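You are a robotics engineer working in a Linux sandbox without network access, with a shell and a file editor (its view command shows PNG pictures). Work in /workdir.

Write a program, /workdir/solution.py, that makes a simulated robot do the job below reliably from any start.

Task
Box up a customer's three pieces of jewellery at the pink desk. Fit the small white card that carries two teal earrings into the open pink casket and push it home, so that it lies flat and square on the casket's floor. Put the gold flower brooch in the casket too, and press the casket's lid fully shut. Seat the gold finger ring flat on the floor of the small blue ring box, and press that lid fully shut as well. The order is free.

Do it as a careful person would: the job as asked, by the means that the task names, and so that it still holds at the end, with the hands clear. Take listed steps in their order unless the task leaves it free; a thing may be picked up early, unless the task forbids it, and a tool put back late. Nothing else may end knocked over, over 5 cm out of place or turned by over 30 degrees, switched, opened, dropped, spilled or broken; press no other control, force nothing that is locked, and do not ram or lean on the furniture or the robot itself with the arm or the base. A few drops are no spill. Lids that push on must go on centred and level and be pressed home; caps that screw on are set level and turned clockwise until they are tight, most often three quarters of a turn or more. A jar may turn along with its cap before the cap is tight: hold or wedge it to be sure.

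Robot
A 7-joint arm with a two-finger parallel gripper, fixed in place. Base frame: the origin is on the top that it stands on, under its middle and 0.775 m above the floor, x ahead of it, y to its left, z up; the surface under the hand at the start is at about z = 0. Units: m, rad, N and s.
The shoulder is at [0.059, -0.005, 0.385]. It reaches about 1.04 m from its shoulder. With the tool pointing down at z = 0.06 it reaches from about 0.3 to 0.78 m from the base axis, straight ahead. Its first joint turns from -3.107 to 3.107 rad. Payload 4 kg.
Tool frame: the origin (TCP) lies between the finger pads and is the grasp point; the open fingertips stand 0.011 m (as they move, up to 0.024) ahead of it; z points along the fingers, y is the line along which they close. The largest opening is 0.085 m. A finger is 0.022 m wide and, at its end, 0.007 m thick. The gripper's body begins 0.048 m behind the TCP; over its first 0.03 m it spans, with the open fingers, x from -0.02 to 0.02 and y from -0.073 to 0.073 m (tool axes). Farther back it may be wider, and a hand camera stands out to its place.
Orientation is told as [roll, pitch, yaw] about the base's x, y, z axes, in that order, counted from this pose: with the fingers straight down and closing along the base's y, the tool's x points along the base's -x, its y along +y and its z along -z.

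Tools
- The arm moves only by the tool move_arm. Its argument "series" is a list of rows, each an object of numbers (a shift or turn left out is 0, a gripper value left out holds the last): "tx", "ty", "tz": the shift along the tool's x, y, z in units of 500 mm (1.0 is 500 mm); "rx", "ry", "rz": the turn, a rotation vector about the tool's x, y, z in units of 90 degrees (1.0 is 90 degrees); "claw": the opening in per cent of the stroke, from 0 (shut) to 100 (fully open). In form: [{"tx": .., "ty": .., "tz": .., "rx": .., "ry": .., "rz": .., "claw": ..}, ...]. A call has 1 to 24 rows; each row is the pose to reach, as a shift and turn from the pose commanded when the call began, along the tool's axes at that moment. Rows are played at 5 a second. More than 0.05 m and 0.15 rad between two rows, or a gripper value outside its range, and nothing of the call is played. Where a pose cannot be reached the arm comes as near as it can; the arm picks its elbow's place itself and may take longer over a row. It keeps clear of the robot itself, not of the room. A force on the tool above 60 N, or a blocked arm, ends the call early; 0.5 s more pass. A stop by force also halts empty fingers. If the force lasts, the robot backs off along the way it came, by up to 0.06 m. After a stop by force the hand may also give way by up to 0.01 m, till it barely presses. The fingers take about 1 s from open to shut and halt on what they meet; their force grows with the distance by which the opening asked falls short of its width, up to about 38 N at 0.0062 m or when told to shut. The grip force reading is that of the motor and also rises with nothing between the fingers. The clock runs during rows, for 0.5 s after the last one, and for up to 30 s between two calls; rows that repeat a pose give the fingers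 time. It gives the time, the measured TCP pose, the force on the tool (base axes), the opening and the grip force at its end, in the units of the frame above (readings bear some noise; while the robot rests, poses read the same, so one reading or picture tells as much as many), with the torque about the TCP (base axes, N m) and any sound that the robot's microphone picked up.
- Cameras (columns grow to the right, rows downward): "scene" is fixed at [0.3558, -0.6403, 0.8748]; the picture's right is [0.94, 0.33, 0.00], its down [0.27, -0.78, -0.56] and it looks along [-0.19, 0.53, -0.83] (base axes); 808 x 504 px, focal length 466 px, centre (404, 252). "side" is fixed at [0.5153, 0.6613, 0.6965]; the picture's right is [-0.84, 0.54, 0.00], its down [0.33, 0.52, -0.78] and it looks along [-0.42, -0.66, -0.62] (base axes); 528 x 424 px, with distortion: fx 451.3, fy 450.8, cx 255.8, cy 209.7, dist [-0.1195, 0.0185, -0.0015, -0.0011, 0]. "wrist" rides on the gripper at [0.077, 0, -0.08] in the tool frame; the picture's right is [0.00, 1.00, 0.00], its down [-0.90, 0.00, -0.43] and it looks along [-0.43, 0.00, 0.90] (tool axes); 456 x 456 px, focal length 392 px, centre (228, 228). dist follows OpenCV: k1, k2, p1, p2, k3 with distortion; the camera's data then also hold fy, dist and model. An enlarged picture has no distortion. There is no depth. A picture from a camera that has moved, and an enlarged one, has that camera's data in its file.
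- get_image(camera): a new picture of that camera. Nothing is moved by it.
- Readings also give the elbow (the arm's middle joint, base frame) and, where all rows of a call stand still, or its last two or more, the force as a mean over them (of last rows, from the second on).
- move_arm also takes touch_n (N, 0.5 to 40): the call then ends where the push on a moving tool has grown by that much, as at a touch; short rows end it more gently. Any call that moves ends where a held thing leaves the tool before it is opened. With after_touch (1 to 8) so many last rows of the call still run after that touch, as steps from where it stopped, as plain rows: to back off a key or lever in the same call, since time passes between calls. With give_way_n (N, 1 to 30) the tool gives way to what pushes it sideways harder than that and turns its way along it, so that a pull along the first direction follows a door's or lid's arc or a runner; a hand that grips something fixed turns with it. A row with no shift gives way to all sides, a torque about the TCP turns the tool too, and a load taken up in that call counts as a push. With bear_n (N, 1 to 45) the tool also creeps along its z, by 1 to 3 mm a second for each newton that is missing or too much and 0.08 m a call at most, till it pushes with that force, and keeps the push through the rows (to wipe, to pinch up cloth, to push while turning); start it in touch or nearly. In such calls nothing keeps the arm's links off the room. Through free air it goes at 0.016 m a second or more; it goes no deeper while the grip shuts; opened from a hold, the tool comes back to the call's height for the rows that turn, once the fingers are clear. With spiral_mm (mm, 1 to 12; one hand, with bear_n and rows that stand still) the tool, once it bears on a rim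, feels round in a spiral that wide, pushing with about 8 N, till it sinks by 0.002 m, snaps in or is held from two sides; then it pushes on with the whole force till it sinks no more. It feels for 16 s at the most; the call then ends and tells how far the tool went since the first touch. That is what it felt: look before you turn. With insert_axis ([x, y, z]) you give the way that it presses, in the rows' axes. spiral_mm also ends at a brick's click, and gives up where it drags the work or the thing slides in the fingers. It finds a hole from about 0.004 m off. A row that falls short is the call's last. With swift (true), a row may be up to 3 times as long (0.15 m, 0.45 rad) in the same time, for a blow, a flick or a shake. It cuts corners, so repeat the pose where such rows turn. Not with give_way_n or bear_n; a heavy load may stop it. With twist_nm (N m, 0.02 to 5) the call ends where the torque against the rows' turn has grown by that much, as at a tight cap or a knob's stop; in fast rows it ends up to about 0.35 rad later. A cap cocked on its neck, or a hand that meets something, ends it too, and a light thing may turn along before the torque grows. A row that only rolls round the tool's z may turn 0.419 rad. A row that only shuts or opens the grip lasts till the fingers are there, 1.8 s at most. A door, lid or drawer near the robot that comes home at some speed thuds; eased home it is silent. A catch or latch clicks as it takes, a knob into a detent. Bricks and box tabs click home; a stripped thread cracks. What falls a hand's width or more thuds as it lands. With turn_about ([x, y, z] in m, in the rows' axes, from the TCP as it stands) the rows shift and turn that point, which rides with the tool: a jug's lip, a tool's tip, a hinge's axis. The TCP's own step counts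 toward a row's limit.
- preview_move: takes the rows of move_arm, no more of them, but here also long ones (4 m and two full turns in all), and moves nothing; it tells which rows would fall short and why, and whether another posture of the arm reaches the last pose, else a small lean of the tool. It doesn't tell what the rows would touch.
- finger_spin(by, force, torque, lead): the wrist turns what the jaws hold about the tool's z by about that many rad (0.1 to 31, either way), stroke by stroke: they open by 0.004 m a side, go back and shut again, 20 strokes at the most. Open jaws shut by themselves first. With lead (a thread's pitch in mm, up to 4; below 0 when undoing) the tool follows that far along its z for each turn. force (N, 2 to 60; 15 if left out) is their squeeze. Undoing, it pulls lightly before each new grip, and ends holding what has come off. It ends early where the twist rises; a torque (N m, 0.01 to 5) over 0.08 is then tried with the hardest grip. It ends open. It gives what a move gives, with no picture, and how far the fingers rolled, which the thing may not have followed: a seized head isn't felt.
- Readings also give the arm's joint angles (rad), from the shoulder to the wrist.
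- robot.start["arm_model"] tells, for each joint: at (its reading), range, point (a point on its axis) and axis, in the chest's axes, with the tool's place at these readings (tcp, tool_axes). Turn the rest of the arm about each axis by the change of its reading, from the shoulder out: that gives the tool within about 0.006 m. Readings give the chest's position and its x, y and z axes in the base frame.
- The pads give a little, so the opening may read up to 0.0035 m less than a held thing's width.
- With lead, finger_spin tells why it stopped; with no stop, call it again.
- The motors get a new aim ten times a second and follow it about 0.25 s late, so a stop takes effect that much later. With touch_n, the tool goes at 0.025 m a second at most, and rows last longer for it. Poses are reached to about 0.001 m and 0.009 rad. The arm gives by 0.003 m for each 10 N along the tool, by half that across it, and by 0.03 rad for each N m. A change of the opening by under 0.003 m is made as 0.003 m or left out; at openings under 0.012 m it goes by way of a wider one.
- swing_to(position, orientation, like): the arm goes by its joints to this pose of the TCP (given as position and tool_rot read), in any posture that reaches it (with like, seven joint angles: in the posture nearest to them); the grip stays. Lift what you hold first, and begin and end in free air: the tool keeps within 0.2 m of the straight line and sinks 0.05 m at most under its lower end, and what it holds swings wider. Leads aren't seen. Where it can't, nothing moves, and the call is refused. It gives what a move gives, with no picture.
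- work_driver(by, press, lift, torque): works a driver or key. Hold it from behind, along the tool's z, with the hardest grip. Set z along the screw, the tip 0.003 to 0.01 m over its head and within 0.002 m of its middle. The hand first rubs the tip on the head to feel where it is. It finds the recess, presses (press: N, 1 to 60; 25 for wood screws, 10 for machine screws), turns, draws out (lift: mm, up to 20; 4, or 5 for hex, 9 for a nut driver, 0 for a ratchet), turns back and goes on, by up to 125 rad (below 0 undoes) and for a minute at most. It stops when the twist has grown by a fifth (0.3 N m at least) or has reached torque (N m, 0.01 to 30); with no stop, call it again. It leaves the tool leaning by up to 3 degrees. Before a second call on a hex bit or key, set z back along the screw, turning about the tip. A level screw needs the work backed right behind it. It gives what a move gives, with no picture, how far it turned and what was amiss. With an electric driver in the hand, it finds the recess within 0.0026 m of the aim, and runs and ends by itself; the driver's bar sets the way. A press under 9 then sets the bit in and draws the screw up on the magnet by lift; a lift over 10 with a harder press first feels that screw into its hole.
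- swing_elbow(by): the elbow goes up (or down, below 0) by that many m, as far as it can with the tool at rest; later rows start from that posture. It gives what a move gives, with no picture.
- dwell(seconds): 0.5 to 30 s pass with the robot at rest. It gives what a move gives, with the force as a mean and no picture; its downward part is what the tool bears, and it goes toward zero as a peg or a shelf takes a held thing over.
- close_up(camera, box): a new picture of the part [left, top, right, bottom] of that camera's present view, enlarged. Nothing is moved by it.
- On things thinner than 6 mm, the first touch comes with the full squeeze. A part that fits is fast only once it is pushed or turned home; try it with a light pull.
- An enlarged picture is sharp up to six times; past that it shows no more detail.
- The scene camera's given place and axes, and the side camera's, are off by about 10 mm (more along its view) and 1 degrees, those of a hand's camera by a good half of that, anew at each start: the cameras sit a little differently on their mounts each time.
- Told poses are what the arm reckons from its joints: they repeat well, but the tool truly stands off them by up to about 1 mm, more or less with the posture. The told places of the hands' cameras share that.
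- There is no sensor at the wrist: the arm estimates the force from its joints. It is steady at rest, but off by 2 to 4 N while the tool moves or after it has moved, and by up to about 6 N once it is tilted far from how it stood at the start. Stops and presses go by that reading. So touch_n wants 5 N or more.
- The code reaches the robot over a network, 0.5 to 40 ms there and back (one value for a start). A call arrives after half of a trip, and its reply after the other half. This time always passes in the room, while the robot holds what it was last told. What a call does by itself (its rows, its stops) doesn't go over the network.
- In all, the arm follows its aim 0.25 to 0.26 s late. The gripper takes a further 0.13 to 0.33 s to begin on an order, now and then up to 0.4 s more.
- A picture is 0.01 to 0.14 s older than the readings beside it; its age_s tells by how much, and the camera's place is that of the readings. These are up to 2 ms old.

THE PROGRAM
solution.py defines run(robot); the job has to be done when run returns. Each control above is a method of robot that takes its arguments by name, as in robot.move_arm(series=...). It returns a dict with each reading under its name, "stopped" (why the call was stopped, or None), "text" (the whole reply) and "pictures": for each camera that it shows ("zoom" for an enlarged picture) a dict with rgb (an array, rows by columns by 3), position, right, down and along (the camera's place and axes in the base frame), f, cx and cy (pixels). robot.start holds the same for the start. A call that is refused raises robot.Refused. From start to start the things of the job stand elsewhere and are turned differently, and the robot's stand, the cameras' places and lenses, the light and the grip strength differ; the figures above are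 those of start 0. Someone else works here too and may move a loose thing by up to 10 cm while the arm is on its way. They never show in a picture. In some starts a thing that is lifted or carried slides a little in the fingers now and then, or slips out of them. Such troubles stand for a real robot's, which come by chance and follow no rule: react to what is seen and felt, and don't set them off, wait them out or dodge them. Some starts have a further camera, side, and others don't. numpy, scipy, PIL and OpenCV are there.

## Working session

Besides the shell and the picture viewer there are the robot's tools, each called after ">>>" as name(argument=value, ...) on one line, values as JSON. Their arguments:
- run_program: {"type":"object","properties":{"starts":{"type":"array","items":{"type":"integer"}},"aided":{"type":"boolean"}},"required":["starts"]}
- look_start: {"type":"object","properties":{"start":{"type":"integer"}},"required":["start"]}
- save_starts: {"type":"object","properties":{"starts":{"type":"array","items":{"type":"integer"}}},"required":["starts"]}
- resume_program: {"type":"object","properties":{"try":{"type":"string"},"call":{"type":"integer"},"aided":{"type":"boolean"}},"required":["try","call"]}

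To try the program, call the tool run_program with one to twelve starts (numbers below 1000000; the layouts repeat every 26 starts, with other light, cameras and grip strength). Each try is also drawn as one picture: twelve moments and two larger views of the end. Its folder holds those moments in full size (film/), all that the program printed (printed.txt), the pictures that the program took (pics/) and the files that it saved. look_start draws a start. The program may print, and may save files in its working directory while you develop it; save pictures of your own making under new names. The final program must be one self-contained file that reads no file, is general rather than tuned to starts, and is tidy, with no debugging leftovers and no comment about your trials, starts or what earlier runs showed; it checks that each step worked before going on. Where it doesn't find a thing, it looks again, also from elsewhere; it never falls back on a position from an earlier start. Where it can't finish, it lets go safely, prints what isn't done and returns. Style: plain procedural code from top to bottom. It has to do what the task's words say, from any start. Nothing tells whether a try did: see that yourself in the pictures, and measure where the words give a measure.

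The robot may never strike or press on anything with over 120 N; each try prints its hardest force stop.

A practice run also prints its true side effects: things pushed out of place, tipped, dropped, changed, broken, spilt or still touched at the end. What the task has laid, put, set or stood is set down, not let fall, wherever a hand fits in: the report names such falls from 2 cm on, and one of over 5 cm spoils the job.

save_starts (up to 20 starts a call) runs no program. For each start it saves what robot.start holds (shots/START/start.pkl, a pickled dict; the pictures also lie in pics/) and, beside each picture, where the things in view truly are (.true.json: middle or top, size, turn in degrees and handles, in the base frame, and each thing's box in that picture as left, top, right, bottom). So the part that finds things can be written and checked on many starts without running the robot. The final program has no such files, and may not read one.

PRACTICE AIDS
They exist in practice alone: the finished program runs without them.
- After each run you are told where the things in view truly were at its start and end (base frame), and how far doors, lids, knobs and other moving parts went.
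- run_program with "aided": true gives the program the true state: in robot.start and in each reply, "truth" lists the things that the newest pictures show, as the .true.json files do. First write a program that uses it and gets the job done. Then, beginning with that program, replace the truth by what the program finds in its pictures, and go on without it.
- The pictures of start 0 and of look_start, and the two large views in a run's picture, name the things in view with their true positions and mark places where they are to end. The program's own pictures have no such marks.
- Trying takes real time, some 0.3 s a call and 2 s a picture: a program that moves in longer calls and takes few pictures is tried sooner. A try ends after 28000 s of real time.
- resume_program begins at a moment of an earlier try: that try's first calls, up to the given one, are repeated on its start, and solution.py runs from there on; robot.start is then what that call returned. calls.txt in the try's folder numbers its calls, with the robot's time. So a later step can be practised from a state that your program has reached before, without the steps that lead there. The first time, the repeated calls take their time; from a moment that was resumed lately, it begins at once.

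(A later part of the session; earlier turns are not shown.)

```bash
cd /workdir; ls; wc -l src/*.py; cat build.sh
```

```text
base.py
build.sh
cal0.py
cal1.py
cal2.py
cal3.py
cc.py
cc2.py
cf.py
ck.py
core.py
e1.py
e2.py
e3.py
e4.py
e5.py
ed.py
ef.py
emp.py
ev.py
fe.py
fg.py
h1.py
h2.py
h3.py
h4.py
h5.py
hm.py
hs.py
lay.py
lg.sh
log.txt
mm.py
mont.py
mp.py
oc.py
or1.py
ov.py
p1.py
p2.py
pics
plan.py
qs.py
rb.py
runs
rz.py
s2.py
shots
slips.py
sol_038.py
solution.py
src
src_023
src_032
src_038
src_041
st.py
start0
summ.py
sv.py
t1.py
t2.py
t3.py
t4.py
t5.py
t6.py
t7.py
t8.py
tint.npy
tl.py
tn.py
tv.py
uw.py
v
w2.py
w3.py
w4.py
ways.py
ways_new.txt
ways_new2.txt
ways_old.txt
wb.py
  206 src/a_head.py
  233 src/b_see.py
  147 src/c_map.py
  313 src/d_move.py
  271 src/e_find.py
  501 src/f_job.py
   79 src/z_dev.py
 1750 total
#!/bin/bash
cd /workdir; cat src/[a-f]_*.py > core.py
if [ "$1" = dev ]; then cat core.py src/z_dev.py $2 > solution.py; else cp core.py solution.py; fi
python3 -c "import solution"
```

```bash
cd /workdir; cat src/a_head.py src/b_see.py
```

```text
"""Box up a ring, a brooch and an earring card, and shut the two boxes.

The wrist camera surveys the desk, is calibrated on the gripper's own fingers, and finds the
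pieces, the boxes and the free space. Every grasp and every placing is then planned clear of the
surroundings, aimed with a fresh close look, made by touch and checked afterwards.

Lengths are in metres and angles in radians. A pose on the desk is (x, y, direction).
"""
from contextlib import suppress
from types import SimpleNamespace as Record

import cv2
import numpy as np
from scipy import ndimage
from scipy.optimize import least_squares
from scipy.spatial import KDTree
from scipy.spatial.transform import Rotation

# The robot and its stand.
ARM_AXIS = np.array([0.06, 0.0])
SHOULDER_HEIGHT = 0.385
WRIST_BACK, WRIST_NEAREST, WRIST_REACH = 0.3095, 0.247, 0.70
MAX_AZIMUTH = np.radians(99)
MAX_TWIST = 2.7
STROKE = 0.085
PAD_HALF, PAD_THICK = 0.011, 0.0063
POLE = np.array([-0.066, 0.186])
STAND = [((0.010, 0.0555, 0.0875), (0.107, 0.175, 0.0175)),
         ((0.0, 0.0, 0.035), (0.10, 0.10, 0.035)),
         ((*ARM_AXIS, 0.3), (0.046, 0.046, 0.2)),
         ((*POLE, 0.5), (0.028, 0.028, 0.4))]
LENS = np.array([0.077, 0.0, -0.0798])
LENS_AXES = np.array([[0.0, 1.0, 0.0], [-0.9029, 0.0, -0.4298], [-0.4298, 0.0, 0.9029]]).T
FINGERS_DOWN = np.diag([-1.0, 1.0, -1.0])
UP = np.array([0.0, 0.0, 1.0])
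HOVER, LIFT = 0.065, 0.03

# The boxes: x points from the middle to the hinge; half is the outer half size.
WALL = 0.003
LID_OPEN = np.radians(100)
BOXES = {
    'ring box': Record(half=np.array([0.024, 0.024]), floor=0.012, rim=0.020, lid=0.018),
    'casket': Record(half=np.array([0.040, 0.0575]), floor=0.024, rim=0.040, lid=0.0215),
}

# The pieces: x runs along the card towards its lettering. The pads come down at the opening, close
# at the gap over the desk, take the piece at hold on its x and stand grip apart; push (N) sends it home.
PIECES = {
    'ring': Record(box='ring box', half=np.array([0.012, 0.012]), height=0.006, round=True, colour='gold',
                   opening=0.036, gap=0.0008, hold=0.0, grip=0.022, push=8),
    'brooch': Record(box='casket', half=np.array([0.020, 0.020]), height=0.010, round=True, colour='gold',
                     opening=0.054, gap=0.0012, hold=0.0, grip=0.038, push=0),
    'card': Record(box='casket', half=np.array([0.0325, 0.025]), height=0.009, round=False, colour='dull teal',
                   opening=0.044, gap=0.0022, hold=-0.007, grip=0.030, push=15),
}

# The work.
PITCHES = np.radians(np.arange(-35, 36, 5))  # how the hand may lean to take a piece
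LEANS = np.radians(np.arange(-15, 16, 5))    # how it may lean to push something
RELEASE = 0.004                              # how much the fingers open to let go
BOX_PLAY = 0.005                             # how much wider than a piece they may be inside a box
CARD_SHIFT, CARD_HOME = 0.019, 0.0115        # where the card goes in and ends up, from the casket's middle
RING_PLAY = 0.005                            # how far off its box's middle the ring can't lean on a wall
BOX_SLIDE = 0.033                            # how far the ring box is slid if its lid is over the ring
LID_PUSHES = (18, 30)                        # N
STUCK_AFTER = (3, 5)                         # after so many failures a piece is first drawn elsewhere

# The desk's brightness, redness and blueness in plain light, and the map of what stands on it.
DESK_TINT = np.array([4.75, 0.53, 0.12])
CELL, MAP_HALF, MAP_TOP = 0.004, 0.8, 0.24
MAP_SIZE = round(2 * MAP_HALF / CELL)
MAP_RADII = CELL * np.arange(6)
EDGE_BAND = 0.048
MAX_VIEWS = 40

# The score from which a thing counts as seen, and from which a sighting is worth a closer look.
SEEN, LIKELY = 0.65, 0.35


class Trouble(Exception):
    """A step did not go as it should have."""


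class Missing(Trouble):
    """A thing was looked for and not found."""


class FellShort(Trouble):
    """The arm did not get to where it was sent."""


# ---------------------------------------------------------------------------------- geometry

def wrap(angle):
    return (angle + np.pi) % (2 * np.pi) - np.pi


def ramp(value, low, high):
    return np.clip((value - low) / (high - low), 0, 1)


def turn(axis, angle):
    """Rotation matrices about one axis, for one angle or an array of them."""
    angle = np.asarray(angle, float)
    vectors = angle.reshape(-1, 1) * np.eye(3)['xyz'.index(axis)]
    return Rotation.from_rotvec(vectors).as_matrix().reshape(angle.shape + (3, 3))


def placed(points, pose):
    """Points of a thing in the base frame, for one pose or an array of poses."""
    pose = np.asarray(pose)
    return points @ turn('z', -pose[..., 2]) + (pose * [1, 1, 0])[..., None, :]


def lattice(*axes):
    return np.stack(np.meshgrid(*axes, indexing='ij'), -1).reshape(-1, len(axes))


def circle(radius, z, count=16, first=0.0, last=2 * np.pi):
    angles = np.linspace(first, last, count, endpoint=False)
    return np.c_[radius * np.cos(angles), radius * np.sin(angles), np.full(count, z)]


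def side(half, z, index, count=8, share=0.8):
    """Points along one side of a level rectangle: 0 is the +x side, then anticlockwise."""
    along = np.linspace(-share, share, count)
    x, y = [(1, along), (along, 1), (-1, along), (along, -1)][index]
    return np.stack(np.broadcast_arrays(x * half[0], y * half[1], z), -1)


def fingertip(opening):
    """How far the fingertips stand ahead of the TCP at this opening."""
    return np.sqrt(0.0575 ** 2 - (0.037 - (0.0853 - opening) / 2) ** 2) - 0.033


def lid_frame(box, angle):
    """The hinge and the lid's axes in the frame of its box; the shut lid lies along -x."""
    return np.array([box.half[0], 0, box.rim + 0.001]), turn('y', angle)


def relative(pose, frame):
    """The place of a pose in the frame of another."""
    return (pose[..., :2] - frame[:2]) @ turn('z', frame[2])[:2, :2]


def inside(job, box, pose, margin=0.0):
    return (abs(relative(pose, job.poses[box])) < BOXES[box].half - WALL - margin).all(-1)


def open_boxes(job):
    return [box for box in BOXES if box in job.poses and job.lids[box] > 0]


def rim_of(name):
    """Points round a piece, in its own frame."""
    piece = PIECES[name]
    return circle(piece.half[0], 0, 12) if piece.round else lattice(*[[-1, 0, 1]] * 2, [0]) * [*piece.half, 0]


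def level_under(job, name, pose):
    """The level of a piece at this pose: the desk, the floor of a box or, if it juts over a wall, near the rim."""
    for box in open_boxes(job):
        if inside(job, box, pose, -0.008):
            juts = not inside(job, box, placed(rim_of(name), pose), -0.008).all()
            return BOXES[box].floor + 0.75 * juts * (BOXES[box].rim - BOXES[box].floor)
    return 0.0


def cuts_into_box(job, name, pose):
    """Whether a piece that seems to lie on the desk would reach through a box's wall, and so must lean on it."""
    return any(inside(job, box, placed(rim_of(name), pose), 0.003).any() for box in BOXES if box in job.poses)


def box_solids(name, pose, lid_angle):
    """The walls and the lid of a box, each as (centre, axes, half size)."""
    box = BOXES[name]
    (x, y), z = box.half, box.rim / 2
    hinge, lid_axes = lid_frame(box, lid_angle)
    parts = [((sign * (x - WALL / 2), 0, z), np.eye(3), (WALL / 2, y, z)) for sign in (-1, 1)]
    parts += [((0, sign * (y - WALL / 2), z), np.eye(3), (x, WALL / 2, z)) for sign in (-1, 1)]
    parts.append((hinge + lid_axes @ [-x, 0, box.lid / 2], lid_axes, (x + 0.001, y, box.lid / 2)))
    return [(placed(np.array([centre]), pose)[0], turn('z', pose[2]) @ axes, np.array(half))
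            for centre, axes, half in parts]


def solids(job, without=None):
    """The stand and the boxes that have been found."""
    found = [(np.array(centre), np.eye(3), np.array(half)) for centre, half in STAND]
    for name in BOXES:
        if name in job.poses and name != without:
            found += box_solids(name, job.poses[name], job.lids[name])
    return found


def hidden(points, eye, blocks):
    """Whether one of the blocks stands between the eye and each point."""
    covered = np.zeros(np.broadcast(points, eye).shape[:-1], bool)
    for centre, axes, half in blocks:
        start = (eye - centre) @ axes
        way = (points - eye) @ axes + 1e-12
        near, far = (-half - start) / way, (half - start) / way
        enter, leave = np.minimum(near, far).max(-1), np.maximum(near, far).min(-1)
        covered = covered | ((enter < leave) & (leave > 0) & (enter < 0.99))
    return covered


# ------------------------------------------------------------------------------------ seeing

def make_view(picture, blocks, cast):
    """A picture with its camera's data, its colour cast, and the blocks that hide parts of it."""
    return Record(rgb=np.array(picture['rgb'], np.uint8), cast=cast, blocks=blocks, peaks={},
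                  eye=np.array(picture['position']), focal=picture['f'],
                  axes=np.array([picture['right'], picture['down'], picture['along']]).T,
                  centre=np.array([picture['cx'], picture['cy']]) - 0.5)


def shades_of(view):
    """Each pixel's brightness, redness and blueness on a logarithmic scale, without the cast."""
    red, green, blue = np.log(cv2.GaussianBlur(view.rgb.astype(np.float32), (0, 0), 0.7) + 6).transpose(2, 0, 1)
    return np.dstack([green, red - green, blue - green]) - view.cast


def colours_of(view):
    """How much each pixel is of each colour."""
    light, red, blue = np.ascontiguousarray(shades_of(view).transpose(2, 0, 1))
    gold = ramp(-blue, 0.05, 0.45) * ramp(red, -0.1, 0.05)
    return {
        'gold': gold,
        'wine or gold': np.maximum(ramp(red, 0.45, 0.65) * ramp(blue, -0.1, 0.0), gold),
        'teal': ramp(-red, 0.1, 0.5) * ramp(blue, 0.35, 0.15),
        'dull teal': ramp(-red, -0.05, 0.1) * ramp(blue, 0.35, 0.15),
        'blue': ramp(blue, 0.1, 0.3) * ramp(red, 0.1, -0.1),
        'pale': ramp(abs(red), 0.35, 0.2) * ramp(abs(blue + 0.05), 0.45, 0.25),
        'light': light,
        'warm': -blue,
        'brass': -blue - 0.5 * light,
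    }


def colour_cast(views):
    """How far the light and the camera put the desk, the commonest pink thing, off its own tint."""
    pixels = np.vstack([np.dstack([shades_of(view) + view.cast, view.rgb[..., 0]])[::4, ::4].reshape(-1, 4)
                        for view in views])
    pink = pixels[(pixels[:, 1] > 0.1) & (pixels[:, 2] > -0.1) & (pixels[:, 3] > 80) & (pixels[:, 3] < 245)]
    if len(pink) < 100:
        return np.zeros(3, np.float32)
    desk = pink[pink[:, 1] > np.percentile(pink[:, 1], 75) - 0.17]
    return (np.median(desk[:, :3], 0) - DESK_TINT).astype(np.float32)


def project(view, points):
    local = (points - view.eye) @ view.axes
    return local[..., :2] / np.maximum(local[..., 2:], 1e-3) * view.focal + view.centre


def in_picture(view, points, border=2):
    pixels = project(view, points)
    return ((pixels > border) & (pixels < np.array(view.rgb.shape[1::-1]) - 1 - border)).all(-1)


def sample(image, pixels):
    pixels = pixels.astype(np.float32)
    return cv2.remap(image, pixels[..., 0], pixels[..., 1], cv2.INTER_LINEAR)


def from_above(view, image, corner, cell, size, z):
    """The image laid on the level z, as a square array indexed by x and y from the corner."""
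    plane = np.array([[0, cell, corner[0]], [cell, 0, corner[1]], [0, 0, z]])
    plane[:, 2] -= view.eye
    camera = np.array([[view.focal, 0, view.centre[0]], [0, view.focal, view.centre[1]], [0, 0, 1]])
    warp = camera @ view.axes.T @ plane
    laid = cv2.warpPerspective(image, warp, (size, size), flags=cv2.INTER_LINEAR | cv2.WARP_INVERSE_MAP)
    steps = np.arange(size, dtype=np.float32)
    return laid * (warp[2, 0] * steps + warp[2, 1] * steps[:, None] + warp[2, 2] > 0)


def calibrate(views, opening):
    """The wrist camera's shift and turn on its mount, from the fingers' outline on the desk."""
    redness = np.max([view.rgb[..., 0] * np.exp(-view.cast[1]) - view.rgb[..., 1] for view in views], 0)
    desk = cv2.GaussianBlur(redness, (0, 0), 0.7) > 0.55 * np.median(redness)
    distance = ndimage.distance_transform_edt(desk) - ndimage.distance_transform_edt(~desk)
    distance = cv2.GaussianBlur(distance - 0.5 * np.sign(distance), (0, 0), 1.0)
    inner, tip = opening / 2, fingertip(opening)
    outline = np.vstack([
        lattice([PAD_HALF], inner + np.linspace(0.001, 0.005, 6), [tip - 0.0039]),
        lattice(np.linspace(-0.004, 0.004, 6), [inner], [tip]),
        lattice([-PAD_HALF], [inner], tip - np.linspace(0.007, 0.022, 8)),
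        lattice([PAD_HALF], [inner + PAD_THICK], tip - np.linspace(0.0045, 0.0065, 2))])
    outline = np.vstack([outline, outline * [1, -1, 1]])

    def misfit(fix):
        lens = Record(eye=LENS + fix[:3], axes=Rotation.from_rotvec(fix[3:]).as_matrix() @ LENS_AXES,
                      focal=views[0].focal, centre=views[0].centre)
        off = ndimage.map_coordinates(distance, project(lens, outline).T[::-1], order=1, mode='nearest')
        return np.r_[off / 1.5, fix[:3] @ LENS_AXES / [0.004, 0.004, 0.008], fix[3:] / 0.006]

    fix = np.zeros(6)
    for scale in (10, 3, 1):
        fix = least_squares(misfit, fix, loss='soft_l1', f_scale=scale, x_scale=0.001).x
    if np.mean(misfit(fix) ** 2) > 0.8:
        raise Trouble('the fingers did not stand out against the desk')
    return fix


def correct(view, fix):
    """Move a wrist view's camera to where the calibration puts it."""
    tool = view.axes @ LENS_AXES.T
    view.eye = view.eye + tool @ fix[:3]
    view.axes = tool @ Rotation.from_rotvec(fix[3:]).as_matrix() @ LENS_AXES
    return view


def marks(name):
    """What a thing looks like: tests, each a colour, a constant and weighted sets of points.

    A test comes to about 1 on the thing and to 0 or less elsewhere.
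    """
    arcs = [(k * np.pi / 3, (k + 1) * np.pi / 3) for k in range(6)]
    if name == 'ring':
        band, hole, outside = (circle(radius, 0.004) for radius in (0.0095, 0.003, 0.014))
        tests = [('brass', 0, (2.6, circle(0.0095, 0.004, 4, *arc)), (-1.3, circle(0.014, 0.004, 4, *arc)),
                  (-1.3, circle(0.004, 0.004, 4, *arc))) for arc in arcs]
        tests += [('warm', 0, (6, band), (-6, outside)), ('warm', 1.2, (6, outside), (-6, hole)),
                  ('light', 1.1, (2.5, outside), (-2.5, hole)), ('gold', 1.2, (-1.5, outside))]
        return tests + [('gold', 1.5, (5, outside), (-5, np.roll(outside, k, 0)[[0, 1, 8, 9]])) for k in (0, 2, 4, 6)]
    if name == 'brooch':
        tests = [('gold', 0, (1.1, circle(0.0165, 0.005, 6, *arc)), (-1.1, circle(0.023, 0.005, 6, *arc)))
                 for arc in arcs]
        return tests + [('gold', 0, (1.2, circle(0.010, 0.007)))]
    if name == 'card':
        drops = [lattice(np.linspace(-0.013, 0.001, 5), [y], [0.005]) for y in (-0.0107, 0.0107)]
        studs = lattice([0.0105], [-0.0107, 0.0107], [0.003])
        tests = [('teal', 0, (1.1, drop), (-1.1, drop + [0, y, 0])) for drop in drops for y in (-0.009, 0.009)]
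        tests.append(('gold', 0, (1.7, studs), (-1.7, studs - [0.03, 0, 0])))
        return tests + [('pale', 0, (1.0, side(PIECES[name].half - 0.004, 0.001, k))) for k in range(4)]
    box = BOXES[name]
    hinge, lid_axes = lid_frame(box, LID_OPEN - np.linspace(0, 0.01 / box.half[0] / 2, 5))
    clasp = hinge + np.vstack([lid_axes @ [-2 * box.half[0] - 0.002, y, 0.003] for y in (-0.003, 0.003)])
    beside = np.vstack([clasp + [0, y, 0] for y in (-0.018, 0.018)])
    tests = [('gold', 0, (4.5, clasp), (-4.5, beside))]
    for k in (1, 2, 3):
        rim = side(box.half - WALL / 2, box.rim, k)
        if name == 'ring box':
            tests.append(('blue', 0, (1.3, rim), (-1.3, side(box.half + 0.012, box.rim, k))))
        else:
            within, lining = (side(box.half - steps * WALL, box.rim, k) for steps in (3, 6))
            tests += [('light', 0, (1.6, rim), (-1.6, within)), ('wine or gold', 0, (1.1, lining))]
    if name == 'ring box':
        lining = lattice([-0.013, -0.004], [-0.013, 0, 0.013], [box.floor])
        return tests + [('pale', 0, (1.0, lining)), ('blue', 0, (1.6, beside))]
    front = hinge + lattice([-2 * box.half[0]], np.linspace(-0.045, 0.045, 10), [0.012]) @ lid_axes[1].T
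    return tests + [('wine or gold', 1.4, (-2.5, front))]


def scan(view, name, centre, reach, base=0.0, cell=0.002):
    """The poses within reach of the centre that best fit a thing's marks, as (score, pose), best first."""
    tests, colours = marks(name), colours_of(view)
    border = int(0.085 / cell)
    count = 2 * int(reach / cell) + 1
    corner = np.asarray(centre[:2]) - cell * (count // 2 + border)
    blur = max(0.3, 0.4 * cell * view.focal / (view.eye[2] - base))
    layers = {}

    def mean(colour, points, direction):
        key = colour, points[0, 2]
        if key not in layers:
            image = cv2.GaussianBlur(colours[colour], (0, 0), blur)
            layers[key] = from_above(view, image, corner, cell, count + 2 * border, base + key[1])
        shifts = np.round(placed(points, (0, 0, direction))[:, :2] / cell).astype(int) + border
        return sum(layers[key][i:i + count, j:j + count] for i, j in shifts) / len(shifts)

    scores, directions = np.zeros((2, count, count))
    is_round = name in PIECES and PIECES[name].round
    for direction in [0.0] if is_round else np.radians(np.arange(0, 360, 5)):
        total = 0
        for colour, constant, *terms in tests:
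            value = constant + sum(weight * mean(colour, points, direction) for weight, points in terms)
            total = total + 1 / np.maximum(value, 0.03)
        directions[len(tests) / total > scores] = direction
        scores = np.maximum(scores, len(tests) / total)
    whole = from_above(view, np.ones_like(colours['pale']), corner + cell * border, cell, count, base)
    scores *= ndimage.minimum_filter(whole, int(0.03 / cell), mode='nearest') > 0.9
    peaks = []
    for _ in range(3):
        index = np.unravel_index(scores.argmax(), scores.shape)
        peaks.append((scores[index], np.r_[corner + cell * (border + np.array(index)), directions[index]]))
        cv2.circle(scores, (int(index[1]), int(index[0])), int(0.03 / cell), 0, -1)
    return peaks


def outline(name):
    """Points on a thing's level edges and the outward direction at each."""
    box = BOXES.get(name)
    if name == 'card':
        rectangles = [(PIECES[name].half, 0.001)]
    elif name == 'ring box':
        rectangles = [(box.half, box.rim), (box.half, 0.0)]
    else:
        rectangles = [(box.half, box.rim), (box.half - WALL, box.rim), (box.half - WALL, box.floor)]
    points = [side(half, z, k, 14, 1 - 0.004 / max(half)) for half, z in rectangles for k in range(4)]
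    normals = [np.tile(circle(1, 0, 4)[k], (14, 1)) for _ in rectangles for k in range(4)]
    return np.vstack(points), np.vstack(normals)


def fit_edges(view, name, pose, blocks, base=0.0, spread=(0.002, 0.002, 0.04)):
    """Settle a pose on the edges that can be seen, with some play in size; also gives their crispness (0 to 1)."""
    points, normals = outline(name)
    points = points + [0, 0, base]
    seen = np.ones(len(points), bool)
    image = shades_of(view) if name == 'casket' else colours_of(view)['pale' if name == 'card' else 'blue']
    if name == 'ring box':
        # Its silhouette is the foot of the walls that face the camera and the rim of the others.
        facing = ((view.eye - placed(points, pose)) * placed(normals, pose * [0, 0, 1])).sum(1) > 0
        seen = facing == (points[:, 2] == 0)
    if name in BOXES:
        seen &= (normals[:, 0] < 0.5) | (points[:, 2] == BOXES[name].floor)
    for shift in (-0.0005, 0.0005):
        where = placed(points + [0, 0, 0.0008] + shift * normals, pose)
        seen &= in_picture(view, where, 12) & ~hidden(where, view.eye, blocks)
    if seen.sum() < 14:
        return pose, 0.0
    points, normals = points[seen], normals[seen]
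    pixel = (view.eye[2] - base) / view.focal
    random = np.random.default_rng(0)
    guess, cover = np.r_[pose, 1.0], np.diag(np.square([*spread, 0.015]))
    for gap in np.geomspace(0.0014, max(0.0004, pixel), 10):
        blurred = cv2.GaussianBlur(image, (0, 0), 0.6 * gap / pixel)
        trials = random.multivariate_normal(guess, cover, 600)
        sized = points * np.c_[trials[:, 3], trials[:, 3], np.ones(len(trials))][:, None]
        inner, outer = [sample(blurred, project(view, placed(sized + shift * normals, trials[:, :3])))
                        for shift in (-gap, gap)]
        contrast = np.linalg.norm(inner - outer, axis=-1) if image.ndim == 3 else inner - outer
        crisp = np.tanh(contrast / 0.4).mean(1)
        doubt = 20 * (trials[:, 3] - 1) ** 2 + 15 * np.linalg.norm(trials[:, :2] - pose[:2], axis=1)
        best = trials[np.argsort(doubt - crisp)[:30]]
        guess, cover = best.mean(0), 0.75 * np.cov(best.T) + 0.25 * cover
    return guess[:3], crisp.max()
```

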